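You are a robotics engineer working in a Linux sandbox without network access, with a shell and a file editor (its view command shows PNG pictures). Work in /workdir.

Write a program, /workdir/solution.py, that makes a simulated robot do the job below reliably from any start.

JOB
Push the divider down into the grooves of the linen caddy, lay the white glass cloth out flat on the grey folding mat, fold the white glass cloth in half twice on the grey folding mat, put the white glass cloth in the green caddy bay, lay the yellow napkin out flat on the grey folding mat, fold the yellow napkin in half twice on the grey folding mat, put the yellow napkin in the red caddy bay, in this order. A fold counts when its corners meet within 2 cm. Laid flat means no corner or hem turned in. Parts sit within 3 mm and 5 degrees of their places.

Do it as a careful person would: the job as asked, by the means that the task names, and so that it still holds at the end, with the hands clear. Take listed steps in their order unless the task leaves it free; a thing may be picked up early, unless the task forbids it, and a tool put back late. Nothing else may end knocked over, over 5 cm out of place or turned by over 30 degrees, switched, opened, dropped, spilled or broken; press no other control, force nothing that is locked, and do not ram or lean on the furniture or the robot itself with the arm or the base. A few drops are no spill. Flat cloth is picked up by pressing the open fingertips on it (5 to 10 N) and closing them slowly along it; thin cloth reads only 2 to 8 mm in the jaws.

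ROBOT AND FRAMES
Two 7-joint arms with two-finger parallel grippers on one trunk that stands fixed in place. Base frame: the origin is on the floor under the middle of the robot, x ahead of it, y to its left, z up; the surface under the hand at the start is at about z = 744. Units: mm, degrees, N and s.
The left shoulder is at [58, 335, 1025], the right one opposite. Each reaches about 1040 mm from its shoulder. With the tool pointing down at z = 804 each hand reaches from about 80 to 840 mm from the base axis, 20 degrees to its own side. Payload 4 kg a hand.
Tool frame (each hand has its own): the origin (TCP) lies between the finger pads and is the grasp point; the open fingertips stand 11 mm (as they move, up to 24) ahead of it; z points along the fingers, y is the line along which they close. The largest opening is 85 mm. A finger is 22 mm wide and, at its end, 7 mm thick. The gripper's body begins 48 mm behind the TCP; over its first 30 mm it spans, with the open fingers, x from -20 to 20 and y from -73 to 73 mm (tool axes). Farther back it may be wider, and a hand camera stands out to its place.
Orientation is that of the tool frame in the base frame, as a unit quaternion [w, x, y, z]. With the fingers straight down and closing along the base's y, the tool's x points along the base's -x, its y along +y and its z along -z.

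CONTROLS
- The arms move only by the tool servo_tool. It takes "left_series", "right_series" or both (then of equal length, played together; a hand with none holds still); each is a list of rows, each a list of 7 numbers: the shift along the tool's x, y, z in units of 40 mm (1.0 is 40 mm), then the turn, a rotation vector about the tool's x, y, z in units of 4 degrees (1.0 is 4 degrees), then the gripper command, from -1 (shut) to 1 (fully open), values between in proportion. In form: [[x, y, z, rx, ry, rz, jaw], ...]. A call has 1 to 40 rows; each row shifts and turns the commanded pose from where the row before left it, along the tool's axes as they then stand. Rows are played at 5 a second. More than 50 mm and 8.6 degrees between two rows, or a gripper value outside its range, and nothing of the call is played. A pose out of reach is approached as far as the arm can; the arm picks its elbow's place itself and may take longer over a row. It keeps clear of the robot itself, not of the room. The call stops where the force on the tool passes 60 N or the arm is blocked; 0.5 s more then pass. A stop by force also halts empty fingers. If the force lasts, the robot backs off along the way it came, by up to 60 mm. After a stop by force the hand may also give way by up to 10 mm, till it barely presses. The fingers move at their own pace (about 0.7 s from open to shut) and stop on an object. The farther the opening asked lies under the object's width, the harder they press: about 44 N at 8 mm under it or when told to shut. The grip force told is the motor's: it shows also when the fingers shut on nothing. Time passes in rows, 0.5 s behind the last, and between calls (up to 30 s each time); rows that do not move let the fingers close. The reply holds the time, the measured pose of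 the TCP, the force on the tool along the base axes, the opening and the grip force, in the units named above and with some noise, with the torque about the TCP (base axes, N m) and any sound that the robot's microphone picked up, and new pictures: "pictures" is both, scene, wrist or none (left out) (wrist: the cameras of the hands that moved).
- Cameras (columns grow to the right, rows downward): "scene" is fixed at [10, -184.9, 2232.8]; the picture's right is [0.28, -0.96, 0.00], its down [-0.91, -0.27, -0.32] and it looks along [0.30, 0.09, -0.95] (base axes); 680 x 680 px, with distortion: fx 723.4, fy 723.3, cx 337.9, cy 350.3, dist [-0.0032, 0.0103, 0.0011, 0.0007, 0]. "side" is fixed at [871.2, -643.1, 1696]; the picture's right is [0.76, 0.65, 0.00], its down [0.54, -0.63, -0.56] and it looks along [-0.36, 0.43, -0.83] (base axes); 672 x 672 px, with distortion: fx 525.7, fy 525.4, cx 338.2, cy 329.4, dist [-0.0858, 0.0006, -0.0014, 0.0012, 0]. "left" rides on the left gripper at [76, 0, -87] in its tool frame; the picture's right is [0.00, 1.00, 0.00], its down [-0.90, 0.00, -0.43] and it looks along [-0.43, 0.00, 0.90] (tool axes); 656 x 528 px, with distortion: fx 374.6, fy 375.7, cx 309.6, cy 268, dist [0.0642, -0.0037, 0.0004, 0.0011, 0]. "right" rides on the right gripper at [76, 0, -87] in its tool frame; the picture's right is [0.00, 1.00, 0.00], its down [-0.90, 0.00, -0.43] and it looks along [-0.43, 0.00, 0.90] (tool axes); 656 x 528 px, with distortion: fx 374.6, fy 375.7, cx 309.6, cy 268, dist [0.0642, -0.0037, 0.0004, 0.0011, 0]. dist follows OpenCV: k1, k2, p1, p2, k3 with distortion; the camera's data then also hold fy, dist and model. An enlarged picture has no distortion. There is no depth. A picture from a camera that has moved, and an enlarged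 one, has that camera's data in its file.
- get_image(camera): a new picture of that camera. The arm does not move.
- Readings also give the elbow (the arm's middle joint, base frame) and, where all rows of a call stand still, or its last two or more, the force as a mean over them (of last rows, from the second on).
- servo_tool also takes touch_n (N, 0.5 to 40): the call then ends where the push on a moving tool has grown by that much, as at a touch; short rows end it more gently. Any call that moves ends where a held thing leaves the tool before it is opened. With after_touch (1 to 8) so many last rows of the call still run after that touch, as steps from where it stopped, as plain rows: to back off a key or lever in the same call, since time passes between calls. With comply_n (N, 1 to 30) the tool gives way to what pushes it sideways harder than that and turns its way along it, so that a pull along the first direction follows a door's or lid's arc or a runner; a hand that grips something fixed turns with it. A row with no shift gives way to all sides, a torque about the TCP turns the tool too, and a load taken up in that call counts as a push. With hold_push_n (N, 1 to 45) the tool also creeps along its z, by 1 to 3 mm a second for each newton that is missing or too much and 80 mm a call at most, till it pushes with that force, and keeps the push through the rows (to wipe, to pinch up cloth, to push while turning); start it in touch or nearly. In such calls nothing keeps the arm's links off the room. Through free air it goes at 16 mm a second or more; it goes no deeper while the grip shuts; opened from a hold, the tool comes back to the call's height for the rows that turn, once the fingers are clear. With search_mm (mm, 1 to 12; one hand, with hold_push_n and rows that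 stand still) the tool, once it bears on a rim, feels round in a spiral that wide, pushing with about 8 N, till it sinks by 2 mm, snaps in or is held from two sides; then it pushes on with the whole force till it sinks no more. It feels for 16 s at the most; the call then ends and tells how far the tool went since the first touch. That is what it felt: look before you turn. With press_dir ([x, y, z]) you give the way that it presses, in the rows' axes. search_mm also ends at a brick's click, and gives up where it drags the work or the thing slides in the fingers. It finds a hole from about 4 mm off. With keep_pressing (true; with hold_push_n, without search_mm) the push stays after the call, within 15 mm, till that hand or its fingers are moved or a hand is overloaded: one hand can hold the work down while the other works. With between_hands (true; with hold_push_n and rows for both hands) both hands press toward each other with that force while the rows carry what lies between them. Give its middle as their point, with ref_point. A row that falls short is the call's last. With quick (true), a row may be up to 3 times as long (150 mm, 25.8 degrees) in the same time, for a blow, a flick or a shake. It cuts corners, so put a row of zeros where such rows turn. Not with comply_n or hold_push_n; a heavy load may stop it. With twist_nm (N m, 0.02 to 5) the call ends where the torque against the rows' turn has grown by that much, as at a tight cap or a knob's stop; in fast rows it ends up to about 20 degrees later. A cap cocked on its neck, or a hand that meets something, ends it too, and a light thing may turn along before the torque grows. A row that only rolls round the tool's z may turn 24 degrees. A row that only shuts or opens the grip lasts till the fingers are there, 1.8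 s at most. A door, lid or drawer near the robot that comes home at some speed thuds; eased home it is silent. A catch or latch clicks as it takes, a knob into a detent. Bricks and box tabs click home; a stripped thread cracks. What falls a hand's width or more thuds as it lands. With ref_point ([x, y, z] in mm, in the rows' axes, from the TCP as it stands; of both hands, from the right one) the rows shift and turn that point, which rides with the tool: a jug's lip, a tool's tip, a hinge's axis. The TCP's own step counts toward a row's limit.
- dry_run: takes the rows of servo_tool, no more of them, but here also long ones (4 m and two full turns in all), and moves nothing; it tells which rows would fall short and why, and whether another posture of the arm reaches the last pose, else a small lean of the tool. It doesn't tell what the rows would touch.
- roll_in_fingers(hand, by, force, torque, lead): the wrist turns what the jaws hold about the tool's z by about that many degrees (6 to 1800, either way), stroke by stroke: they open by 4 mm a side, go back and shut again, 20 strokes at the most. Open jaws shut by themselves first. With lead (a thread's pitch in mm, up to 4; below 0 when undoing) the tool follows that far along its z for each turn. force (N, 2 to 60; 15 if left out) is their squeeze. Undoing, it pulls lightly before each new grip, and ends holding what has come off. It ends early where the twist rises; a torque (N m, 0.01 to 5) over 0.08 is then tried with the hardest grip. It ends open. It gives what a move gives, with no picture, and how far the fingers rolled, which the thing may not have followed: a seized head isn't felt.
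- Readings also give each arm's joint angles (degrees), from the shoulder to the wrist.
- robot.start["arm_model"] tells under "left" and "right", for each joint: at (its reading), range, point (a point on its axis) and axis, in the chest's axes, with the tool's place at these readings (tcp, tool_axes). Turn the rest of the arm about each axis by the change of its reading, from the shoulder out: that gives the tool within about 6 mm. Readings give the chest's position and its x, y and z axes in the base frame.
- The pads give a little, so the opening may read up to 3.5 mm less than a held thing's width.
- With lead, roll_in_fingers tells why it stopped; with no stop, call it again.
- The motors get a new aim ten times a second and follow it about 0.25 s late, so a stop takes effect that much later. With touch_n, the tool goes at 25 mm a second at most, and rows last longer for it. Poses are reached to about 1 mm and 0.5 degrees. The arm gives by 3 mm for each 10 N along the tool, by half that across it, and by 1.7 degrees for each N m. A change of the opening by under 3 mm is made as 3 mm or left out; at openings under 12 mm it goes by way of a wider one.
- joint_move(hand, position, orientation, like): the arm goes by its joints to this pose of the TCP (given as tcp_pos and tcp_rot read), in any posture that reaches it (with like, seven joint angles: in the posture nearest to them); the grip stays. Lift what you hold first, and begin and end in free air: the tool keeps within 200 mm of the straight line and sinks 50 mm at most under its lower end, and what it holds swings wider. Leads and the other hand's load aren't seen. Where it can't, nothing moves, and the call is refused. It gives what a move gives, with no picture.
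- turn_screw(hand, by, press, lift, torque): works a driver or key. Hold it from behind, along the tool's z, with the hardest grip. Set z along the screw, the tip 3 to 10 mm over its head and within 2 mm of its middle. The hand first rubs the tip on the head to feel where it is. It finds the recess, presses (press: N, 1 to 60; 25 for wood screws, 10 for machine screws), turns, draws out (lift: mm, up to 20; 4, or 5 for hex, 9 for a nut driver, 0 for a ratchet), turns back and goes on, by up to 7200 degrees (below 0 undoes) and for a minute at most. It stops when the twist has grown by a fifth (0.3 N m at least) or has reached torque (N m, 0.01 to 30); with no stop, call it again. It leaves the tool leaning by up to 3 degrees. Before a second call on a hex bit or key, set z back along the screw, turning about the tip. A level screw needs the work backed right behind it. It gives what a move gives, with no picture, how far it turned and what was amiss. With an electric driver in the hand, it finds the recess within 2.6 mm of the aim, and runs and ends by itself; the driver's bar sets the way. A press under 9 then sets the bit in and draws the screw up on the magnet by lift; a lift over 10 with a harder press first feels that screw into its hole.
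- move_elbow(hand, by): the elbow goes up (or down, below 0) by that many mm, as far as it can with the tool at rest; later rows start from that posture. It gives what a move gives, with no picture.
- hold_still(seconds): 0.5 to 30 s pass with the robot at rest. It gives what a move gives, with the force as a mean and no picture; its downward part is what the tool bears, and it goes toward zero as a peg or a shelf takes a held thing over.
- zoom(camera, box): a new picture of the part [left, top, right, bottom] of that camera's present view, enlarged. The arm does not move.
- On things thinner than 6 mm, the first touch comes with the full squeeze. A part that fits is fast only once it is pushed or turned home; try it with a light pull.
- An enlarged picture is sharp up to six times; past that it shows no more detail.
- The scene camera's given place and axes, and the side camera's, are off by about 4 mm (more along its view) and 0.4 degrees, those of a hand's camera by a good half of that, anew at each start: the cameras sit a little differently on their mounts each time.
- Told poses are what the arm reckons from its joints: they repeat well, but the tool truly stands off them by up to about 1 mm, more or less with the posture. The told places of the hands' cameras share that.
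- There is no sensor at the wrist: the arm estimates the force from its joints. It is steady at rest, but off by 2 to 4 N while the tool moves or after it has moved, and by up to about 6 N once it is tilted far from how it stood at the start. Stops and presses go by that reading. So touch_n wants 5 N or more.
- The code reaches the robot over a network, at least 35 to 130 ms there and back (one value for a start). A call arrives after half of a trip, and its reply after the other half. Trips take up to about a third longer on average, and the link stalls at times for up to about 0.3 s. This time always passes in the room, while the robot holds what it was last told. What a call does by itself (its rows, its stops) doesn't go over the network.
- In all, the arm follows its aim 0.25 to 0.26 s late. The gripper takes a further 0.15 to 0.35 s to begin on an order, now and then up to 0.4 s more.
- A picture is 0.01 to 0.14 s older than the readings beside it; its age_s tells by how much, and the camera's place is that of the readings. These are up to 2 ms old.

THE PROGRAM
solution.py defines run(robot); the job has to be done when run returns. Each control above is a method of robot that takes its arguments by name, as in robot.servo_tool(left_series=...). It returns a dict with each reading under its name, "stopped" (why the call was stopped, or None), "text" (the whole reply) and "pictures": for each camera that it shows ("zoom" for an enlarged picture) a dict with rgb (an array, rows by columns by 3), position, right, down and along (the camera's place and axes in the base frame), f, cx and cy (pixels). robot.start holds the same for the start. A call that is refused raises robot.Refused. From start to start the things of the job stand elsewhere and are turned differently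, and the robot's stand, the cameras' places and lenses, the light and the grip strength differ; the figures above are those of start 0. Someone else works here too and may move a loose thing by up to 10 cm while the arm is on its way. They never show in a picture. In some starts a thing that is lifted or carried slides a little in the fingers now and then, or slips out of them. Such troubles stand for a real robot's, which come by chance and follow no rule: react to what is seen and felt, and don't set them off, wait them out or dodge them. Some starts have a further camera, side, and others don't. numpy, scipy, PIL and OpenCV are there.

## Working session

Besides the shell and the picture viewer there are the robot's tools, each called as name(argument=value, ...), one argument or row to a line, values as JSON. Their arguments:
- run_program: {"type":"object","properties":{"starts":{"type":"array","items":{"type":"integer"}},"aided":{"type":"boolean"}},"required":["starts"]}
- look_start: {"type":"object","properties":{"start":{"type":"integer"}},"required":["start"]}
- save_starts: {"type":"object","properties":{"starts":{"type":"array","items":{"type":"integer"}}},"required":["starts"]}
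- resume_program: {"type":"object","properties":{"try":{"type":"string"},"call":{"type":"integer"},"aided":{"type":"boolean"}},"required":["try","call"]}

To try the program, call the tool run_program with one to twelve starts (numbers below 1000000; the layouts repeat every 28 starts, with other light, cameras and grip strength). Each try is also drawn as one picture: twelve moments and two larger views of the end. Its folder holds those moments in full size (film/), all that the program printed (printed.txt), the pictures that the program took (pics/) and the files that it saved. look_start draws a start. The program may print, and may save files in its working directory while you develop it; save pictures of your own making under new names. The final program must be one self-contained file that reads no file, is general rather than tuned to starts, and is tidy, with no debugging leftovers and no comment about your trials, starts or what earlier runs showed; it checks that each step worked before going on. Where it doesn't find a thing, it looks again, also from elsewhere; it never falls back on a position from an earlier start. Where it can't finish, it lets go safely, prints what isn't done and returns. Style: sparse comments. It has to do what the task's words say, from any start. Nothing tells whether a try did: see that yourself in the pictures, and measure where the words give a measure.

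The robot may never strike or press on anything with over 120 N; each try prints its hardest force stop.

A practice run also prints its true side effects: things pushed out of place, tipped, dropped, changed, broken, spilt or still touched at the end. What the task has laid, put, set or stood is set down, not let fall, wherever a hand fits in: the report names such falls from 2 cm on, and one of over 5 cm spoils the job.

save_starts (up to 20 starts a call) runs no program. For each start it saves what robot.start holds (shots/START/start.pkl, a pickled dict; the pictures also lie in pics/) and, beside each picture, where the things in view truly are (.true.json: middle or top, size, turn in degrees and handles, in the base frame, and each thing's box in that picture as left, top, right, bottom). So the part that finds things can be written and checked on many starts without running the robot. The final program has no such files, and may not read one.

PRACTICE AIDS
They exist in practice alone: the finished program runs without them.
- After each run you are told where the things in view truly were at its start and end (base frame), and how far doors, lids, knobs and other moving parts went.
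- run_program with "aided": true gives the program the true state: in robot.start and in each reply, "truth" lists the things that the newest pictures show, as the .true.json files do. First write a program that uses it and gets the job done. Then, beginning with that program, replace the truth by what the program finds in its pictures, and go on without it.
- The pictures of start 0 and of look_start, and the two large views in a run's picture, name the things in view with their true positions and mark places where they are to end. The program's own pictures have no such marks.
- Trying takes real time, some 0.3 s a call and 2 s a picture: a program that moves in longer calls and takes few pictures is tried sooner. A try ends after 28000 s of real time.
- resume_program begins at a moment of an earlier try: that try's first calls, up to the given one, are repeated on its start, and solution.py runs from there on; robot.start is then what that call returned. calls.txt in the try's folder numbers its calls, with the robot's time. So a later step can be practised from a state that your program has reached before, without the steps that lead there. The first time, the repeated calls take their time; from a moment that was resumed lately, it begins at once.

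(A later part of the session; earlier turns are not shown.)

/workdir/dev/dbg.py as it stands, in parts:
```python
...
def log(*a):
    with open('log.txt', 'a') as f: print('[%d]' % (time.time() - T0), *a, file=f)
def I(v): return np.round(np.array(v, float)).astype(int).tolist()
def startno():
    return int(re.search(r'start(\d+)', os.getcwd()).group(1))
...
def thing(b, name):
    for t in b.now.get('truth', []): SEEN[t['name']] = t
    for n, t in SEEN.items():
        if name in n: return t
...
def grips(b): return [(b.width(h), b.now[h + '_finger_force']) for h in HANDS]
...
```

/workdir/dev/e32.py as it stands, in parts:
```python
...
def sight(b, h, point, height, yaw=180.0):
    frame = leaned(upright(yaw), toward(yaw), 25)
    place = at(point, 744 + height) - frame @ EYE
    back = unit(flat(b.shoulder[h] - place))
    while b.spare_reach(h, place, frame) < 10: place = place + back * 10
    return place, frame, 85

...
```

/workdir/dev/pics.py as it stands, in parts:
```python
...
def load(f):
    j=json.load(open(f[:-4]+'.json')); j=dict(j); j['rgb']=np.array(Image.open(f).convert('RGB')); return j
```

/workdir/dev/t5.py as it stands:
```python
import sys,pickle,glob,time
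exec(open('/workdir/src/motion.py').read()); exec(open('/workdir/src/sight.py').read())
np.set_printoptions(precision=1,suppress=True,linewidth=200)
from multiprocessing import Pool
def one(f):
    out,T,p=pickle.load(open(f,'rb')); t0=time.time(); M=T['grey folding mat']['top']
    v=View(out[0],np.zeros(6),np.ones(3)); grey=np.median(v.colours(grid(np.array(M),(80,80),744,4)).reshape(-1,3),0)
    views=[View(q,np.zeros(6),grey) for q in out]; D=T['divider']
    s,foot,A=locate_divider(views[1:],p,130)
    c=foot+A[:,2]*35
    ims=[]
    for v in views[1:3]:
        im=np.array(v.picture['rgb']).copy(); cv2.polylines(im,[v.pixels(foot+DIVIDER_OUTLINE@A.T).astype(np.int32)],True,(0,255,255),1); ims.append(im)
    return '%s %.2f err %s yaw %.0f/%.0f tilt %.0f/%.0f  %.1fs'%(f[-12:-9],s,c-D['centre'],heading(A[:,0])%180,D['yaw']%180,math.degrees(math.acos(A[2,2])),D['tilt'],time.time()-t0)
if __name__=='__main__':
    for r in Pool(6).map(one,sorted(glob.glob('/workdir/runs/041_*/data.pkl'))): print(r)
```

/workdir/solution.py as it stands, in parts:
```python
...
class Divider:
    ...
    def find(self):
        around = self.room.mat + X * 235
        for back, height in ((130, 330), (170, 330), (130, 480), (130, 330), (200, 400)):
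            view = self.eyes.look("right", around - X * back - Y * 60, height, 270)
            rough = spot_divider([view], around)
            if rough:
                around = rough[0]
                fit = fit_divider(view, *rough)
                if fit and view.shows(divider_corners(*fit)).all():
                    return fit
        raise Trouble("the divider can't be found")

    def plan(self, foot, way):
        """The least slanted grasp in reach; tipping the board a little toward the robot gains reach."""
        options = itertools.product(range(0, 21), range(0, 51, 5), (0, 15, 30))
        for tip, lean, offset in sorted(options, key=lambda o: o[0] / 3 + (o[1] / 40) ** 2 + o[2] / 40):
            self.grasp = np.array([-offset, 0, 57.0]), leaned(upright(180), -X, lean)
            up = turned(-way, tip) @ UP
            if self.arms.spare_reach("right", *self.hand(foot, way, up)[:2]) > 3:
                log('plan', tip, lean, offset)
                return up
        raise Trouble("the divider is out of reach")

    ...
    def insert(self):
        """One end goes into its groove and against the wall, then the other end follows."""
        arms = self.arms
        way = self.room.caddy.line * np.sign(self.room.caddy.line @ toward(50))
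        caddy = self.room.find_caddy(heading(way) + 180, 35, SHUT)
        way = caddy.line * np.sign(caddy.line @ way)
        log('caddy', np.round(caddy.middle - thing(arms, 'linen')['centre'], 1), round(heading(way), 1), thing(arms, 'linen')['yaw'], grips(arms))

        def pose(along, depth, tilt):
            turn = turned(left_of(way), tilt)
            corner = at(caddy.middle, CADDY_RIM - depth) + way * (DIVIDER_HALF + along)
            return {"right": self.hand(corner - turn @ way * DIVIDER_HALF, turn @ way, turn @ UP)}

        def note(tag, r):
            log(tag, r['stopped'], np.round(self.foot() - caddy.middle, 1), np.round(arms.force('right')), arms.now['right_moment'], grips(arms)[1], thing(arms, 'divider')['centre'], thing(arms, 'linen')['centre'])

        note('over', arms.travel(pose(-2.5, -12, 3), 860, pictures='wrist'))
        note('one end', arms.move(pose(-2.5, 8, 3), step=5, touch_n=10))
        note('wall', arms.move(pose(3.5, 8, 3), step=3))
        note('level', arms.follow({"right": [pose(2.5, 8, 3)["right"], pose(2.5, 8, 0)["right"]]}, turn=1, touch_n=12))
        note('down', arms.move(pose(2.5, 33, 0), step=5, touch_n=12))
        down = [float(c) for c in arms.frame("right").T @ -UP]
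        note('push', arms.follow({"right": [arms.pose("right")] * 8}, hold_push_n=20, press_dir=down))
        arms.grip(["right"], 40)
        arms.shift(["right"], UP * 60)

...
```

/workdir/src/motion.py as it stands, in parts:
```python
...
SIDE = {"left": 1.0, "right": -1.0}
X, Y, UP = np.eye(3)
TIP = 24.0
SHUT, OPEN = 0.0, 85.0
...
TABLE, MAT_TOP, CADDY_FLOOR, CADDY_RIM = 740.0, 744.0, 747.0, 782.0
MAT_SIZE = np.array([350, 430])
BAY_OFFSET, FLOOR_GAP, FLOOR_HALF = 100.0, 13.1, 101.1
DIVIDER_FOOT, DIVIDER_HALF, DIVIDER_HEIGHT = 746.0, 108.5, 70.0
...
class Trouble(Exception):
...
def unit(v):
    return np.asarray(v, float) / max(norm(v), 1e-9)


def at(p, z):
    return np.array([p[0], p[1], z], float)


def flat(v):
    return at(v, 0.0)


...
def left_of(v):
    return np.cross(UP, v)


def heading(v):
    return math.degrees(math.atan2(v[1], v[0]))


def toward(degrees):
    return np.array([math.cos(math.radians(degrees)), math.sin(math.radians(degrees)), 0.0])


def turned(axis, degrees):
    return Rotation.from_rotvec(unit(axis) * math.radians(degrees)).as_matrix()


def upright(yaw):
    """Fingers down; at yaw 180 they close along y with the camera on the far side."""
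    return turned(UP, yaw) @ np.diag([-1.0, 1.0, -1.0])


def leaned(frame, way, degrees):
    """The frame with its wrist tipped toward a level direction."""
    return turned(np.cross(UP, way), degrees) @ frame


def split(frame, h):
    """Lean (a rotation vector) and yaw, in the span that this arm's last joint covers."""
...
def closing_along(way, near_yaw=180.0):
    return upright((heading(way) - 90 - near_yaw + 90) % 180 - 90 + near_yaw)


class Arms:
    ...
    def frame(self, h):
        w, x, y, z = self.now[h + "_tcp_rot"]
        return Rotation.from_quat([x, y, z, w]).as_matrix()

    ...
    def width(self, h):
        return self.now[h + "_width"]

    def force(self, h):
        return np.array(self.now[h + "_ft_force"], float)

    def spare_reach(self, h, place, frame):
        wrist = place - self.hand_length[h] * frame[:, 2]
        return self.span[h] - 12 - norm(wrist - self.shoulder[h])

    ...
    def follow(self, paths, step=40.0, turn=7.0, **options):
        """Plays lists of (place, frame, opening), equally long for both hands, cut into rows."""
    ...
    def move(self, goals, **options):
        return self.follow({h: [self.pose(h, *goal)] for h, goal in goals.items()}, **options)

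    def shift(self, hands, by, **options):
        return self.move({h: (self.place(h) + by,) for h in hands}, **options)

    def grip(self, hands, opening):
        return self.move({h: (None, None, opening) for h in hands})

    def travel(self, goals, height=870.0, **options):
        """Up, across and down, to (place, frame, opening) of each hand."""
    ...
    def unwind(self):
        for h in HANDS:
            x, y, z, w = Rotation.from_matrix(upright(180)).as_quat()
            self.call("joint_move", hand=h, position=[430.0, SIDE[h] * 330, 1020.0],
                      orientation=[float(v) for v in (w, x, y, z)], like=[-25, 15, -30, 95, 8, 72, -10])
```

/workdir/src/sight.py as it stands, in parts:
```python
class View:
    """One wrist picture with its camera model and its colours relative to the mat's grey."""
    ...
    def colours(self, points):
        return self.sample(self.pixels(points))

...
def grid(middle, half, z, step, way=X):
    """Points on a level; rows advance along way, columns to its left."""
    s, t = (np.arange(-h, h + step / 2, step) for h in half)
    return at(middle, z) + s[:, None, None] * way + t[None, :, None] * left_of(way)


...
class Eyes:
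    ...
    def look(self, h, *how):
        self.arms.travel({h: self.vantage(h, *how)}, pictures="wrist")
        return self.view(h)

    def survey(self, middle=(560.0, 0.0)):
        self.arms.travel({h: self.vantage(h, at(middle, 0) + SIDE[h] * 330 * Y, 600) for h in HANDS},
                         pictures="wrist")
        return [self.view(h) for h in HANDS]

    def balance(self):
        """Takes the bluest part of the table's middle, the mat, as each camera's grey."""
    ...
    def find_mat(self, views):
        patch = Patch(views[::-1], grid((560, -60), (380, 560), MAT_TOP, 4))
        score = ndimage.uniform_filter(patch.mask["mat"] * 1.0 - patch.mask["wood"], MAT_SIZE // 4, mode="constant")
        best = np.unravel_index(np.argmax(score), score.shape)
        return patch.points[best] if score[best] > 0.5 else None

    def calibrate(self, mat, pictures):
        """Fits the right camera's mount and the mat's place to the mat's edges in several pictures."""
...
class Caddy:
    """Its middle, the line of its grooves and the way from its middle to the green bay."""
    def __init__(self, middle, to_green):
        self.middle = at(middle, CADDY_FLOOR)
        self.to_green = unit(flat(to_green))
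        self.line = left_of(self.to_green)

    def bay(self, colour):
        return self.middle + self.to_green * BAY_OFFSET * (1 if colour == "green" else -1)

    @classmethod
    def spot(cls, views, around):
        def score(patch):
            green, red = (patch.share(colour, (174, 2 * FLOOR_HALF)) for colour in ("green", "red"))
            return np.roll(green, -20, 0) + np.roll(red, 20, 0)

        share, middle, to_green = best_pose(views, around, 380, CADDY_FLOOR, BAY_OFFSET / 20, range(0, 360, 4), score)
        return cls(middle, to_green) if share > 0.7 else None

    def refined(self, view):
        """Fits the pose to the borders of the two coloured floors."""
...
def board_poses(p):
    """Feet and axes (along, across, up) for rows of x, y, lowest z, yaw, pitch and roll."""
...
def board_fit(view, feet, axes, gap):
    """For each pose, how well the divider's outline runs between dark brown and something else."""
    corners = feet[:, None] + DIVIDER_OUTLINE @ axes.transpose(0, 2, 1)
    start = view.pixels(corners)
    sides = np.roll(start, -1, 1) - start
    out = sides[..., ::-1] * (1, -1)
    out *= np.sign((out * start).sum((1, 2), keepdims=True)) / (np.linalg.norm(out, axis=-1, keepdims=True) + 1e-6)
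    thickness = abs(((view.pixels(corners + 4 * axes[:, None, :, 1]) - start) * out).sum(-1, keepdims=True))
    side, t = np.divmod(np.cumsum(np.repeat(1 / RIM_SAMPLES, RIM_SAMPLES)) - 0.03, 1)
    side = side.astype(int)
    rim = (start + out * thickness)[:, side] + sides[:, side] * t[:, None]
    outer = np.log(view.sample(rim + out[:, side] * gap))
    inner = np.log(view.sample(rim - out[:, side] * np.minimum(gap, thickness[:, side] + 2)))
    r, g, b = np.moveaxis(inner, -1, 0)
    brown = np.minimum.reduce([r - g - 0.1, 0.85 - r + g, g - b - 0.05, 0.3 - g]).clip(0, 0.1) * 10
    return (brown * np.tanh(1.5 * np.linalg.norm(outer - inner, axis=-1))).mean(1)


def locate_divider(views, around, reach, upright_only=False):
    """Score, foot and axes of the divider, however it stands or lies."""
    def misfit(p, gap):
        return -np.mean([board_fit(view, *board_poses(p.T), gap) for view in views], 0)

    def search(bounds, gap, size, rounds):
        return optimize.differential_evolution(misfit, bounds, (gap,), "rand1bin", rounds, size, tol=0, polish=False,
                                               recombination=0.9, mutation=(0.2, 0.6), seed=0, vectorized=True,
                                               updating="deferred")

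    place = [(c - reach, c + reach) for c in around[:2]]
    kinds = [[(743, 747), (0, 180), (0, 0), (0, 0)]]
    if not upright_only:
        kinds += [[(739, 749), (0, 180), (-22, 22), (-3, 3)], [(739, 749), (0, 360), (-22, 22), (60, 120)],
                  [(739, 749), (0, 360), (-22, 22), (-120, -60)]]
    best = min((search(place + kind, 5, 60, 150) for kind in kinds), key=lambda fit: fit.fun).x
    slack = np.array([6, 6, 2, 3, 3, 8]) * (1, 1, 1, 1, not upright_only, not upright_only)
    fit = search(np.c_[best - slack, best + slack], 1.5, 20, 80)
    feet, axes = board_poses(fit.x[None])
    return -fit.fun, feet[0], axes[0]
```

```bash
cd /workdir; python3 - <<'E'
s=open('src/sight.py').read()
s=s.replace('''def locate_divider(views, around, reach, upright_only=False):''','''def locate_divider(views, caddy, around, reach, upright_only=False):''')
s=s.replace('''        return -np.mean([board_fit(view, *board_poses(p.T), gap) for view in views], 0)
''','''        feet, axes = board_poses(p.T)
        in_wall = np.all([caddy.off_walls(feet + axes[:, :, 0] * along) < 14 for along in (-45, 45)], 0)
        return 0.5 * in_wall - np.mean([board_fit(view, feet, axes, gap) for view in views], 0)
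''')
s=s.replace('''    @classmethod
    def spot''','''    def off_walls(self, points):
        offsets = abs((points - self.middle) @ np.c_[self.to_green, self.line]) - CADDY_HALF + 4
        return abs(offsets.max(-1))

    @classmethod
    def spot''')
s=s.replace("    best = min((search(place + kind, 5, 60, 150) for kind in kinds), key=lambda fit: fit.fun).x","    fits = [search(place + kind, 5, 60, 150) for kind in kinds]; print([round(float(f.fun),2) for f in fits])\n    best = min(fits, key=lambda fit: fit.fun).x")
open('src/sight.py','w').write(s)
s=open('src/motion.py').read()
s=s.replace("MAT_SIZE = np.array([350, 430])","MAT_SIZE, CADDY_HALF = np.array([350, 430]), np.array([203, 118])")
open('src/motion.py','w').write(s)
s=open('dev/t5.py').read()
s=s.replace("locate_divider(views[1:],p,130)","locate_divider(views[1:],Caddy(T['linen caddy']['centre'],toward(T['linen caddy']['yaw']+90)),p,130)").replace("Pool(6)","Pool(2)")
open('dev/t5.py','w').write(s)
E
time python3 dev/t5.py
```

```text
[-0.82, -0.84, -0.45, -0.46]
[-0.81, -0.86, -0.47, -0.48]
[-0.79, -0.81, -0.46, -0.47]
[-0.76, -0.8, -0.46, -0.44]
[-0.56, -0.58, -0.89, -0.89]
[-0.6, -0.61, -0.59, -0.6]
[-0.81, -0.83, -0.49, -0.42]
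[-0.79, -0.8, -0.47, -0.47]
[-0.52, -0.52, -0.75, -0.74]
[-0.66, -0.82, -0.48, -0.47]
[-0.58, -0.68, -0.71, -0.7]
[-0.74, -0.79, -0.52, -0.55]
t10 0.75 err [-0.5  0.5 -0.2] yaw 91/90 tilt 2/0  6.2s
t11 0.52 err [  2.2  -4.4 -12. ] yaw 105/104 tilt 5/11  5.8s
t12 0.78 err [ 0.9  0.7 -0.5] yaw 90/91 tilt 1/0  5.8s
t13 0.75 err [ 0.8  2.1 -1. ] yaw 81/81 tilt 1/0  5.9s
t14 0.71 err [ 0.8 -0.9 -4.2] yaw 90/91 tilt 0/0  5.9s
t15 0.65 err [ 2.   0.4 -3.7] yaw 94/94 tilt 12/11  6.0s
t16 0.64 err [-0.9 -0.9 -5.9] yaw 84/84 tilt 90/90  6.1s
t17 0.69 err [ 3.7  4.3 -3. ] yaw 83/84 tilt 19/17  5.9s
t23 0.75 err [ 2.2  0.  -2.3] yaw 26/27 tilt 75/72  6.1s
rt6 0.42 err [  81.5 -118.9    6. ] yaw 105/32 tilt 9/85  5.9s
rt7 0.60 err [-0.6 -2.5 -2.6] yaw 90/90 tilt 86/91  6.1s
rt8 0.65 err [-0.4  4.1 -6.9] yaw 93/93 tilt 7/11  5.8s
real	0m36.443s
user	1m11.514s
sys	0m0.154s
```

```bash
cd /workdir; cat > dev/t6.py <<'E'
import sys,pickle,glob,time
exec(open('/workdir/src/motion.py').read()); exec(open('/workdir/src/sight.py').read())
np.set_printoptions(precision=2,suppress=True,linewidth=200)
for s in (6,7,16,23):
    out,T,p=pickle.load(open('/workdir/runs/041_start%d/data.pkl'%s,'rb')); M=T['grey folding mat']['top']
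    v=View(out[0],np.zeros(6),np.ones(3)); grey=np.median(v.colours(grid(np.array(M),(80,80),744,4)).reshape(-1,3),0); D=T['divider']
    for q in out[1:]:
        v=View(q,np.zeros(6),grey); L=np.log(v.colours(grid(np.array(D['centre']),(60,10),D['centre'][2],2,toward(D['yaw'])))).reshape(-1,3)
        F=np.c_[L[:,0]-L[:,1],L[:,1]-L[:,2],L[:,1]]; print(s,grey,np.percentile(F,5,0),np.percentile(F,95,0))
E
python3 dev/t6.py
```

```text
6 [51.64 54.66 54.72] [ 0.2   0.13 -0.18] [0.33 0.24 0.19]
6 [51.64 54.66 54.72] [0.21 0.13 0.15] [0.26 0.18 0.26]
6 [51.64 54.66 54.72] [ 0.22  0.15 -0.16] [0.37 0.3  0.16]
7 [71.7  74.31 75.21] [ 0.2   0.13 -0.31] [0.31 0.22 0.2 ]
7 [71.7  74.31 75.21] [ 0.28  0.19 -0.31] [ 0.38  0.3  -0.01]
7 [71.7  74.31 75.21] [ 0.26  0.17 -0.63] [ 0.42  0.34 -0.19]
16 [70.89 74.99 79.74] [ 0.33  0.24 -0.39] [ 0.41  0.34 -0.15]
16 [70.89 74.99 79.74] [ 0.38  0.3  -0.57] [ 0.44  0.38 -0.35]
16 [70.89 74.99 79.74] [ 0.24  0.16 -0.19] [0.35 0.26 0.13]
23 [64.93 66.96 68.46] [ 0.42  0.37 -0.42] [ 0.48  0.46 -0.21]
23 [64.93 66.96 68.46] [ 0.43  0.38 -0.43] [ 0.49  0.47 -0.21]
23 [64.93 66.96 68.46] [ 0.38  0.31 -0.24] [ 0.44  0.38 -0.06]
```

```bash
cd /workdir; python3 - <<'E'
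s=open('src/sight.py').read()
s=s.replace("[r - g - 0.1, 0.85 - r + g, g - b - 0.05, 0.3 - g]","[r - g - 0.08, 0.85 - r + g, g - b - 0.02, 0.4 - g]")
old=s[s.index("    place = [(c - reach"):]
s=s.replace(old,'''    def polish(p):
        slack = np.array([7, 7, 3, 4, 8 * (p[4] != 0), 10 * (p[5] != 0)])
        return search(np.c_[p - slack, p + slack], 1.5, 25, 80)

    place = [(c - reach, c + reach) for c in around[:2]]
    kinds = [[(743, 747), (0, 180), (0, 0), (0, 0)]]
    if not upright_only:
        kinds += [[(739, 749), (0, 180), (-22, 22), (0, 0)]]
        kinds += [[(739, 749), (yaw, yaw + 180), (-22, 22), (60, 120)] for yaw in (0, 180)]
    fits = [polish(search(place + kind, 4, 70, 150).x) for kind in kinds]; print([round(float(f.fun),2) for f in fits])
    fit = min(fits, key=lambda fit: fit.fun)
    feet, axes = board_poses(fit.x[None])
    return -fit.fun, feet[0], axes[0]
''')
open('src/sight.py','w').write(s)
E
time python3 dev/t5.py
```

```text
[-0.78, -0.78, -0.32, -0.32]
[-0.53, -0.62, -0.35, -0.35]
[-0.72, -0.72, -0.38, -0.39]
[-0.51, -0.65, -0.35, -0.29]
[-0.41, -0.41, -0.76, -0.42]
[-0.47, -0.47, -0.44, -0.53]
[-0.78, -0.78, -0.36, -0.34]
[-0.77, -0.78, -0.37, -0.35]
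[-0.3, -0.35, -0.34, -0.67]
[-0.53, -0.66, -0.36, -0.4]
[-0.37, -0.39, -0.39, -0.64]
[-0.62, -0.68, -0.41, -0.4]
t10 0.78 err [-0.6  1.   0.8] yaw 91/90 tilt 0/0  7.5s
t11 0.62 err [ 0.6 -2.3 -0.3] yaw 104/104 tilt 9/11  7.3s
t12 0.78 err [ 0.7  0.8 -0.5] yaw 90/91 tilt 0/0  7.5s
t13 0.78 err [ 0.5  1.1 -1.2] yaw 81/81 tilt 0/0  7.4s
t14 0.72 err [ 0.5 -1.1 -3.7] yaw 90/91 tilt 0/0  7.5s
t15 0.65 err [ 2.   0.4 -3.3] yaw 94/94 tilt 11/11  7.5s
t16 0.67 err [-0.9 -0.8 -6.1] yaw 84/84 tilt 89/90  7.6s
t17 0.66 err [ 3.7  4.7 -3.1] yaw 83/84 tilt 19/17  7.6s
t23 0.76 err [ 1.9 -0.1 -3.6] yaw 26/27 tilt 77/72  7.9s
rt6 0.53 err [106.4 -64.1 -27.9] yaw 94/32 tilt 88/85  7.8s
rt7 0.64 err [-0.7 -2.6 -2.9] yaw 90/90 tilt 85/91  8.2s
rt8 0.68 err [ 0.3  2.2 -3.3] yaw 93/93 tilt 12/11  8.0s
real	0m46.702s
user	1m31.751s
sys	0m0.151s
```

```bash
cd /workdir; python3 - <<'E'
s=open('src/sight.py').read()
s=s.replace("def locate_divider(views, caddy, around, reach, upright_only=False):","def locate_divider(views, caddy, around, reach, standing, seed=0):")
s=s.replace("if not upright_only:","if not standing:").replace("seed=0, vectorized","seed=seed, vectorized")
s=s.replace('''    fits = [polish(search(place + kind, 4, 70, 150).x) for kind in kinds]; print([round(float(f.fun),2) for f in fits])
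    fit = min(fits, key=lambda fit: fit.fun)
''','''    fit = min((polish(search(place + kind, 4, 70, 150).x) for kind in kinds), key=lambda fit: fit.fun)
''')
open('src/sight.py','w').write(s)
E
cat > src/room.py <<'E'


class Room:
    """The robot with what it knows of the mat and the caddy."""

    def __init__(self, robot):
        self.arms = Arms(robot)
        self.eyes = Eyes(self.arms)
        self.mat = self.caddy = None

    def get_bearings(self):
        self.arms.unwind()
        for middle in ((560, 0), (480, -100), (620, 100)):
            self.eyes.survey(middle)
            views = self.eyes.balance()
            mat = self.eyes.find_mat(views)
            if mat is None:
                continue
            self.caddy = self.caddy or Caddy.spot(views[::-1], mat - 400 * Y)
            pictures = [self.eyes.look("right", mat + toward(yaw) * 50, 400, yaw).picture for yaw in (90, 180, 270)]
            self.mat = self.eyes.calibrate(mat, pictures)
            if self.mat is not None and self.caddy:
                return
        raise Trouble("the mat or the caddy can't be found")

    def find_caddy(self, aside=0.0, opening=OPEN):
        """Measures the caddy anew with the right hand's camera."""
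        for height in (330, 330, 520, 330):
            point = self.caddy.middle - self.caddy.line * 70 + self.caddy.to_green * aside
            view = self.eyes.look("right", point, height, heading(self.caddy.line) + 180, opening)
            rough = Caddy.spot([view], self.caddy.middle)
            fit = rough and rough.refined(view)
            self.caddy = fit or rough or self.caddy
            if fit and height < 400:
                return fit
        raise Trouble("the caddy can't be found")

    def park(self, h):
        self.arms.travel({h: (np.array([430, self.mat[1] + SIDE[h] * 400, 980]), upright(180), OPEN)})
E
python3 - <<'E'
s=open('/workdir/src/sight.py').read()
s=s.replace("        self.line = left_of(self.to_green)\n","        self.line = outward(left_of(self.to_green))\n")
open('/workdir/src/sight.py','w').write(s)
s=open('/workdir/src/motion.py').read()
s=s.replace('''def turned(axis''','''def outward(v):
    """The sense of a line that points ahead or to the left."""
    return v if v @ toward(50) > 0 else -v


def turned(axis''')
open('/workdir/src/motion.py','w').write(s)
E
cat > src/divider.py <<'E'


def standing(way):
    return np.c_[way, left_of(way), UP]


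class Hold:
    """A hand's pose on the divider, in the board's axes (along, across, up) from the middle of its foot."""

    def __init__(self, arms, h, place, frame):
        self.arms, self.h, self.place, self.frame = arms, h, np.array(place, float), frame

    def pose(self, foot, axes, opening=SHUT):
        return foot + axes @ self.place, axes @ self.frame, opening

    def goal(self, *pose):
        return {self.h: self.pose(*pose)}

    def foot(self):
        return self.arms.place(self.h) - self.arms.frame(self.h) @ self.frame.T @ self.place

    def firm(self):
        return 4 < self.arms.width(self.h) < 11

    def close(self, foot, axes):
        self.arms.follow({self.h: [self.pose(foot, axes, w) for w in (40, 32, 24, 18, 13, SHUT, SHUT)]})
        return self.firm()

    def let_go(self):
        self.arms.grip([self.h], 50)
        self.arms.shift([self.h], UP * 70)


class Divider:
    """Takes the divider from where it stands or has fallen and seats it in the caddy's grooves."""

    def __init__(self, room):
        self.room, self.arms, self.eyes = room, room.arms, room.eyes
        self.near = room.mat + X * 235
        self.untouched = True

    def fit(self):
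        for _ in range(7):
            foot, axes = self.find()
            self.near, self.untouched = foot, False
            if abs(axes[2, 1]) > 0.5:
                self.set_up(foot, axes)
            elif hold := self.pick(foot, axes):
                if axes[2, 2] < 0.999:
                    self.stand_on_mat(hold)
                elif self.insert(hold) and self.press_home():
                    return
        raise Trouble("the divider won't go into its grooves")

    def find(self):
        views = []
        for i, offset in enumerate(((-140, -70), (20, -90), (-110, 30), (-60, -190), (-180, -30))):
            views.append(self.eyes.look("right", self.near + at(offset, 0), 420, 270))
            if i == 0 and not self.untouched:
                continue
            score, foot, axes = locate_divider(views[-3:], self.room.caddy, self.near, 130 + 20 * i, i == 0, i)
            log('locate', i, round(score, 2), I(foot + axes[:, 2] * 35), I(axes[:, 0] * 100), I(axes[:, 2] * 100), thing(self.arms, 'divider'))
            if score < 0.57:
                continue
            way = outward(axes[:, 0])
            axes = np.c_[way, np.cross(axes[:, 2], way), axes[:, 2]]
            if axes[2, 2] < 0.999:
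                return foot, axes
            view = self.eyes.look("right", foot + left_of(way) * 130 - way * 75, 350, heading(way) + 180)
            score, foot, axes = locate_divider([view], self.room.caddy, foot, 15, True)
            log('  close', round(score, 2), np.round(foot + axes[:, 2] * 35, 1))
            if score > 0.57:
                return foot, standing(outward(axes[:, 0]))
        raise Trouble("the divider can't be found")

    def plan(self, foot, axes):
        """The least slanted hold in reach; tipping the board a little toward the robot gains reach."""
        options = itertools.product(range(0, 21), range(0, 51, 5), (0, 15, 30))
        for tip, lean, offset in sorted(options, key=lambda o: o[0] / 3 + (o[1] / 40) ** 2 + o[2] / 40):
            hold = Hold(self.arms, "right", (-offset, 0, 57), leaned(upright(180), -X, lean))
            tipped = turned(-axes[:, 0], tip) @ axes
            if self.arms.spare_reach("right", *hold.pose(foot, tipped)[:2]) > 3:
                return hold, tipped
        raise Trouble("the divider is out of reach")

    def pick(self, foot, axes):
        arms = self.arms
        hold, tipped = self.plan(foot, axes)
        up = tipped[:, 2]
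        arms.travel(hold.goal(foot + up * 45, tipped, 50), 890)
        blocked = arms.move(hold.goal(foot, tipped, 50), touch_n=14)["stopped"]
        if blocked or not hold.close(foot, tipped):
            hold.let_go()
            return None
        arms.move(hold.goal(foot + up * 30, tipped), step=10)
        arms.move(hold.goal(at(foot - X * 30, 812), standing(unit(flat(axes[:, 0])))), step=20)
        return hold if hold.firm() else None

    def stand_on_mat(self, hold):
        self.near, axes = self.room.mat - Y * 20, standing(toward(70))
        self.arms.travel(hold.goal(self.near + UP * 45, axes), 880)
        if not hold.firm():
            self.near = hold.foot()
            return
        self.arms.move(hold.goal(self.near - UP * 8, axes), step=5, touch_n=6)
        hold.let_go()

    def set_up(self, foot, axes):
        """The right hand lifts the lying board by its edges, the left takes it over and stands it on the mat."""
        arms, way, up = self.arms, axes[:, 0], axes[:, 2]
        face = axes[:, 1] * np.sign(axes[2, 1])
        axes = np.c_[np.cross(face, up), face, up]
        edges = Hold(arms, "right", (0, 12, 35), np.c_[-X, UP, -Y] * (-1, 1, 1))
        arms.travel(edges.goal(foot + face * 30, axes, OPEN), 890)
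        if arms.move(edges.goal(foot - face * 12, axes, OPEN), step=5, touch_n=6)["stopped"]:
            arms.shift(["right"], face * 5)
        arms.grip(["right"], SHUT)
        log('flat', grips(arms), I(edges.foot() - foot))
        if not 64 < arms.width("right") < 74:
            arms.grip(["right"], OPEN)
            arms.shift(["right"], UP * 70)
            return
        foot, axes = np.array([480, self.room.mat[1] / 2, 850]), turned(X, -45) @ standing(-X)
        faces = Hold(arms, "left", (-75, 0, 42), upright(0))
        arms.travel(edges.goal(foot, axes), 880)
        self.near = edges.foot()
        arms.travel(faces.goal(foot + axes[:, 2] * 70, axes, 45), 950)
        r = arms.move(faces.goal(foot, axes, 45), step=15)
        log('over', I(faces.foot() - foot), I(edges.foot() - foot), thing(arms, 'divider'))
        taken = faces.close(foot, axes)
        log('taken', grips(arms), I(arms.force('left')))
        arms.grip(["right"], OPEN)
        arms.shift(["right"], axes[:, 1] * 90)
        self.room.park("right")
        if taken:
            self.stand_on_mat(Hold(arms, "left", (75, 0, 42), upright(180)))
        self.room.park("left")

    def insert(self, hold):
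        """One end goes into its groove and against the wall, then the other end follows."""
        arms, caddy = self.arms, self.room.caddy
        arms.move(hold.goal(at(caddy.middle, 830), standing(caddy.line)), step=30)
        if hold.firm():
            caddy = self.room.find_caddy(35, SHUT)

        def goal(along, depth, tilt):
            axes = turned(left_of(caddy.line), tilt) @ standing(caddy.line)
            corner = at(caddy.middle, CADDY_RIM - depth) + caddy.line * (DIVIDER_HALF + along)
            return hold.goal(corner - axes[:, 0] * DIVIDER_HALF, axes)

        steps = (((-2.5, -32, 3), {}), ((-2.5, 8, 3), {"touch_n": 10}), ((3.0, 8, 3), {"step": 3}),
                 ((2.0, 8, 0), {"turn": 1, "touch_n": 12}), ((2.0, 33, 0), {"touch_n": 12}))
        for (along, depth, tilt), options in steps:
            self.near = hold.foot()
            if not hold.firm():
                hold.let_go()
                return False
            if along == 3.0:
                depth = min(depth, CADDY_RIM - hold.foot()[2] + 5)
            r = arms.move(goal(along, depth, tilt), **options)
            log('step', r['stopped'] and 'touch', np.round(hold.foot() - caddy.middle, 1), I(arms.force('right')))
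        down = [float(c) for c in arms.frame("right").T @ -UP]
        arms.follow({"right": [arms.pose("right")] * 8}, hold_push_n=18, press_dir=down)
        log('pushed', np.round(hold.foot() - caddy.middle, 1))
        if hold.firm() and hold.foot()[2] > CADDY_RIM - 7:
            arms.shift(["right"], UP * 45)
            self.stand_on_mat(hold)
            return False
        hold.let_go()
        return True

    def press_home(self):
        arms, caddy = self.arms, self.room.caddy
        seated = DIVIDER_FOOT + DIVIDER_HEIGHT
        arms.travel({"right": (at(caddy.middle, seated + TIP + 30), closing_along(caddy.line), SHUT)})
        if arms.shift(["right"], -UP * 38, step=6, touch_n=6)["stopped"]:
            arms.follow({"right": [arms.pose("right")] * 8}, hold_push_n=28)
        top = arms.tip("right")[2]
        log('top', top)
        arms.shift(["right"], UP * 60)
        return abs(top - seated) < 2.5
E
python3 - <<'E'
import numpy as np
exec(open('/workdir/src/motion.py').read())
F=np.c_[-X,UP,-Y]*(-1,1,1); print(F,np.linalg.det(F))
A=turned(X,-45)@np.c_[-X,left_of(-X),UP]; print(np.round(A,2)); print(np.round(A@F,2), split(A@F,'right')); print(np.round(A@upright(0),2), split(A@upright(0),'left'))
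E
```

```text
[[ 1.  0. -0.]
 [ 0.  0. -1.]
 [ 0.  1. -0.]] 1.0
[[-1.    0.    0.  ]
 [ 0.   -0.71  0.71]
 [ 0.    0.71  0.71]]
[[-1.    0.    0.  ]
 [ 0.    0.71  0.71]
 [ 0.    0.71 -0.71]] (array([ 0.78539816, -0.        ,  0.        ]), 0.0)
[[ 1.    0.    0.  ]
 [ 0.   -0.71 -0.71]
 [ 0.    0.71 -0.71]] (array([-0.78539816, -0.        ,  0.        ]), 180.0)
```

```bash
cd /workdir; python3 - <<'E'
s=open('src/divider.py').read()
s=s.replace("np.c_[-X, UP, -Y] * (-1, 1, 1))","-np.c_[X, UP, Y])")
s=s.replace('''    def close(self, foot, axes):
        self.arms.follow({self.h: [self.pose(foot, axes, w) for w in (40, 32, 24, 18, 13, SHUT, SHUT)]})''','''    def close(self, **options):
        stages = [self.arms.pose(self.h, opening=w) for w in (40, 32, 24, 18, 13, SHUT, SHUT)]
        self.arms.follow({self.h: stages}, **options)''')
s=s.replace("hold.close(foot, tipped)","hold.close()").replace("faces.close(foot, axes)","faces.close(comply_n=6)")
s=s.replace('''        foot, axes = np.array([480''','''        edges.place = (arms.place("right") - foot) @ axes
        foot, axes = np.array([480''')
s=s.replace("arms, way, up = self.arms, axes[:, 0], axes[:, 2]","arms, up = self.arms, axes[:, 2]")
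open('src/divider.py','w').write(s)
E
cat > dev/e36.py <<'E'

def run(robot):
    room = Room(robot); room.get_bearings(); b = room.arms; d = Divider(room)
    frac = {16: .6, 6: .8, 7: .9, 23: .55, 17: .7, 8: 1}.get(startno())
    if frac:
        foot, axes = d.find(); hold = d.pick(foot, axes); way = axes[:, 0]; l = room.caddy.line; f0 = hold.foot(); f1 = at(room.caddy.middle, 812)
        def P(t, o): return hold.pose(at(f0 + (f1 - f0) * t, 812), standing(unit(way + (l - way) * t)), o)
        b.follow({'right': [P(0, 0), P(frac - .1, 0), P(frac, 14), P(frac + .05, 14)]}, step=25)
        b.follow({'right': [b.pose('right')] * 3}); d.near = hold.foot(); d.untouched = False; hold.let_go()
    try: d.fit()
    except Trouble as t: log('TROUBLE', t)
    room.find_caddy()
    log('END', thing(b, 'divider'), thing(b, 'linen')['centre'], b.now['clock'])
E
cat src/motion.py src/sight.py src/room.py dev/dbg.py src/divider.py dev/e36.py > solution.py; python3 -c "import solution"
```

```text
(no output)
```

run_program(
  starts=[16,6,7,23,17,8],
  aided=true,
)

```text
start 16: the program ran to its end; ended at 148 s after 51 calls; force stops 0; side effects: none; picture: runs/042_start16/film.png
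truly, at the start (base frame, mm): linen caddy middle [524.0, -381.0, 761.0], turned -95.0 degrees; divider middle [694.0, -80.0, 781.0], turned -91.0 degrees; white glass cloth middle [455.0, 419.0, 741.0], its own corners [[321.0, 614.0, 741.0], [301.0, 254.0, 741.0], [580.0, 229.0, 743.0], [600.0, 590.0, 741.0]], 100% lying open; grey folding mat top [485.0, 5.0, 744.0], turned -90.0 degrees; green caddy bay top [425.0, -372.0, 747.0], turned -95.0 degrees; yellow napkin middle [679.0, 360.0, 741.0], its own corners [[569.0, 553.0, 741.0], [491.0, 261.0, 741.0], [782.0, 176.0, 741.0], [861.0, 468.0, 742.0]], 100% lying open; red caddy bay top [624.0, -391.0, 747.0], turned -95.0 degrees; slotted rest middle [694.0, -80.0, 752.0], turned -91.0 degrees; leaflet middle [864.0, -266.0, 873.0], turned -90.0 degrees
truly, at the end (base frame, mm): linen caddy middle [525.0, -380.0, 761.0], turned -95.0 degrees; divider middle [525.0, -379.0, 781.0], turned -95.0 degrees; white glass cloth middle [455.0, 419.0, 741.0], its own corners [[321.0, 614.0, 741.0], [301.0, 254.0, 741.0], [580.0, 229.0, 743.0], [600.0, 590.0, 741.0]], 100% lying open; grey folding mat top [485.0, 5.0, 744.0], turned -90.0 degrees; green caddy bay top [425.0, -370.0, 747.0], turned -95.0 degrees; yellow napkin middle [679.0, 360.0, 741.0], its own corners [[569.0, 553.0, 741.0], [491.0, 261.0, 741.0], [782.0, 176.0, 741.0], [861.0, 468.0, 742.0]], 100% lying open; red caddy bay top [624.0, -389.0, 747.0], turned -95.0 degrees; leaflet middle [864.0, -266.0, 873.0], turned -90.0 degrees

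start 6: the program ran to its end; ended at 214 s after 71 calls; force stops 0; side effects: none; picture: runs/042_start6/film.png
truly, at the start (base frame, mm): linen caddy middle [518.0, -532.0, 761.0], turned -173.0 degrees; divider middle [746.0, -59.0, 781.0], turned -74.0 degrees; white glass cloth middle [455.0, 252.0, 742.0], its own corners [[302.0, 433.0, 741.0], [318.0, 72.0, 745.0], [599.0, 76.0, 746.0], [582.0, 437.0, 742.0]], 100% lying open; grey folding mat top [485.0, -95.0, 744.0], turned -90.0 degrees; green caddy bay top [506.0, -433.0, 747.0], turned -173.0 degrees; yellow napkin middle [701.0, 295.0, 740.0], its own corners [[557.0, 464.0, 741.0], [533.0, 163.0, 741.0], [835.0, 133.0, 741.0], [859.0, 435.0, 742.0]], 100% lying open; red caddy bay top [530.0, -631.0, 747.0], turned -173.0 degrees; leaflet middle [790.0, -409.0, 873.0], turned -87.0 degrees
truly, at the end (base frame, mm): linen caddy middle [522.0, -533.0, 761.0], turned -173.0 degrees; divider middle [523.0, -533.0, 781.0], turned 7.0 degrees; white glass cloth middle [455.0, 252.0, 742.0], its own corners [[302.0, 433.0, 741.0], [318.0, 72.0, 745.0], [599.0, 76.0, 746.0], [582.0, 437.0, 742.0]], 100% lying open; grey folding mat top [485.0, -95.0, 744.0], turned -90.0 degrees; green caddy bay top [510.0, -433.0, 747.0], turned -173.0 degrees; yellow napkin middle [701.0, 295.0, 740.0], its own corners [[557.0, 464.0, 741.0], [533.0, 163.0, 741.0], [835.0, 133.0, 741.0], [859.0, 435.0, 742.0]], 100% lying open; red caddy bay top [534.0, -632.0, 747.0], turned -173.0 degrees; leaflet middle [790.0, -409.0, 873.0], turned -87.0 degrees

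start 7: the program ran to its end; ended at 146 s after 51 calls; force stops 0; side effects: none; picture: runs/042_start7/film.png
truly, at the start (base frame, mm): linen caddy middle [581.0, -443.0, 761.0], turned -95.0 degrees; divider middle [755.0, -75.0, 781.0], turned -82.0 degrees; white glass cloth middle [482.0, 376.0, 741.0], its own corners [[370.0, 585.0, 741.0], [312.0, 229.0, 734.0], [585.0, 174.0, 743.0], [644.0, 530.0, 741.0]], 100% lying open; grey folding mat top [535.0, -45.0, 744.0], turned -90.0 degrees; green caddy bay top [481.0, -435.0, 747.0], turned -95.0 degrees; yellow napkin middle [729.0, 317.0, 740.0], its own corners [[606.0, 501.0, 741.0], [547.0, 205.0, 741.0], [844.0, 140.0, 741.0], [902.0, 437.0, 742.0]], 100% lying open; red caddy bay top [681.0, -452.0, 747.0], turned -95.0 degrees; slotted rest middle [755.0, -75.0, 752.0], turned -82.0 degrees
truly, at the end (base frame, mm): linen caddy middle [581.0, -441.0, 761.0], turned -95.0 degrees; divider middle [581.0, -440.0, 781.0], turned -95.0 degrees; white glass cloth middle [482.0, 376.0, 741.0], its own corners [[370.0, 585.0, 741.0], [312.0, 229.0, 734.0], [585.0, 174.0, 743.0], [644.0, 530.0, 741.0]], 100% lying open; grey folding mat top [535.0, -45.0, 744.0], turned -90.0 degrees; green caddy bay top [481.0, -432.0, 747.0], turned -95.0 degrees; yellow napkin middle [729.0, 317.0, 740.0], its own corners [[606.0, 501.0, 741.0], [547.0, 205.0, 741.0], [844.0, 140.0, 741.0], [902.0, 437.0, 742.0]], 100% lying open; red caddy bay top [680.0, -449.0, 747.0], turned -95.0 degrees; leaflet middle [914.0, -352.0, 873.0], turned -89.0 degrees

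start 23: the program ran to its end; ended at 277 s after 74 calls; force stops 0; side effects: none; picture: runs/042_start23/film.png
truly, at the start (base frame, mm): linen caddy middle [556.0, -523.0, 761.0], turned -177.0 degrees; divider middle [714.0, -54.0, 781.0], turned -95.0 degrees; white glass cloth middle [438.0, 310.0, 741.0], its own corners [[258.0, 462.0, 735.0], [334.0, 110.0, 747.0], [610.0, 161.0, 742.0], [532.0, 514.0, 741.0]], 100% lying open; grey folding mat top [485.0, -95.0, 744.0], turned -90.0 degrees; green caddy bay top [551.0, -424.0, 747.0], turned -177.0 degrees; yellow napkin middle [673.0, 278.0, 740.0], its own corners [[517.0, 436.0, 741.0], [516.0, 134.0, 741.0], [819.0, 127.0, 741.0], [820.0, 429.0, 742.0]], 100% lying open; red caddy bay top [561.0, -623.0, 747.0], turned -177.0 degrees; slotted rest middle [714.0, -54.0, 752.0], turned -95.0 degrees; leaflet middle [844.0, -413.0, 873.0], turned -86.0 degrees
truly, at the end (base frame, mm): linen caddy middle [556.0, -526.0, 761.0], turned -177.0 degrees; divider middle [622.0, -268.0, 748.0], turned -160.0 degrees; white glass cloth middle [438.0, 310.0, 741.0], its own corners [[258.0, 462.0, 735.0], [334.0, 110.0, 747.0], [610.0, 161.0, 742.0], [532.0, 514.0, 741.0]], 100% lying open; grey folding mat top [485.0, -95.0, 744.0], turned -90.0 degrees; green caddy bay top [552.0, -426.0, 747.0], turned -177.0 degrees; yellow napkin middle [673.0, 278.0, 740.0], its own corners [[517.0, 436.0, 741.0], [516.0, 134.0, 741.0], [819.0, 127.0, 741.0], [820.0, 429.0, 742.0]], 100% lying open; red caddy bay top [561.0, -626.0, 747.0], turned -177.0 degrees; leaflet middle [844.0, -413.0, 873.0], turned -86.0 degrees

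start 17: the program ran to its end; ended at 160 s after 57 calls; force stops 0; side effects: none; picture: runs/042_start17/film.png
truly, at the start (base frame, mm): linen caddy middle [628.0, -486.0, 761.0], turned -94.0 degrees; divider middle [805.0, -118.0, 781.0], turned -93.0 degrees; white glass cloth middle [517.0, 288.0, 741.0], its own corners [[377.0, 479.0, 741.0], [368.0, 118.0, 738.0], [648.0, 103.0, 748.0], [657.0, 464.0, 741.0]], 100% lying open; grey folding mat top [585.0, -95.0, 744.0], turned -90.0 degrees; green caddy bay top [528.0, -479.0, 747.0], turned -94.0 degrees; yellow napkin middle [790.0, 289.0, 740.0], its own corners [[708.0, 495.0, 741.0], [590.0, 216.0, 741.0], [867.0, 93.0, 741.0], [985.0, 371.0, 742.0]], 100% lying open; red caddy bay top [728.0, -493.0, 747.0], turned -94.0 degrees; slotted rest middle [805.0, -118.0, 752.0], turned -93.0 degrees
truly, at the end (base frame, mm): linen caddy middle [628.0, -485.0, 761.0], turned -94.0 degrees; divider middle [629.0, -484.0, 781.0], turned -94.0 degrees; white glass cloth middle [517.0, 288.0, 741.0], its own corners [[377.0, 479.0, 741.0], [368.0, 118.0, 738.0], [648.0, 103.0, 748.0], [657.0, 464.0, 741.0]], 100% lying open; grey folding mat top [585.0, -95.0, 744.0], turned -90.0 degrees; green caddy bay top [529.0, -478.0, 747.0], turned -94.0 degrees; yellow napkin middle [790.0, 289.0, 740.0], its own corners [[708.0, 495.0, 741.0], [590.0, 216.0, 741.0], [867.0, 93.0, 741.0], [985.0, 371.0, 742.0]], 100% lying open; red caddy bay top [728.0, -492.0, 747.0], turned -94.0 degrees; leaflet middle [964.0, -370.0, 873.0], turned -90.0 degrees

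start 8: the program ran to its end; ended at 112 s after 40 calls; force stops 0; side effects: none; picture: runs/042_start8/film.png
truly, at the start (base frame, mm): linen caddy middle [484.0, -579.0, 761.0], turned -92.0 degrees; divider middle [662.0, -155.0, 781.0], turned -79.0 degrees; white glass cloth middle [376.0, 200.0, 741.0], its own corners [[197.0, 332.0, 706.0], [292.0, -10.0, 745.0], [561.0, 69.0, 742.0], [448.0, 412.0, 741.0]], 100% lying open; grey folding mat top [435.0, -195.0, 744.0], turned -90.0 degrees; green caddy bay top [384.0, -576.0, 747.0], turned -92.0 degrees; yellow napkin middle [655.0, 148.0, 741.0], its own corners [[500.0, 307.0, 741.0], [496.0, 5.0, 746.0], [800.0, -5.0, 741.0], [804.0, 297.0, 742.0]], 100% lying open; red caddy bay top [583.0, -582.0, 747.0], turned -92.0 degrees; leaflet middle [814.0, -479.0, 873.0], turned -90.0 degrees; slotted rest middle [662.0, -155.0, 752.0], turned -79.0 degrees
truly, at the end (base frame, mm): linen caddy middle [475.0, -579.0, 761.0], turned -93.0 degrees; divider middle [476.0, -580.0, 781.0], turned -93.0 degrees; white glass cloth middle [376.0, 200.0, 741.0], its own corners [[197.0, 332.0, 706.0], [292.0, -10.0, 745.0], [561.0, 69.0, 742.0], [448.0, 412.0, 741.0]], 100% lying open; grey folding mat top [435.0, -195.0, 744.0], turned -90.0 degrees; green caddy bay top [375.0, -574.0, 747.0], turned -93.0 degrees; yellow napkin middle [655.0, 148.0, 741.0], its own corners [[500.0, 307.0, 741.0], [496.0, 5.0, 746.0], [800.0, -5.0, 741.0], [804.0, 297.0, 742.0]], 100% lying open; red caddy bay top [575.0, -584.0, 747.0], turned -93.0 degrees; leaflet middle [814.0, -479.0, 873.0], turned -90.0 degrees
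```

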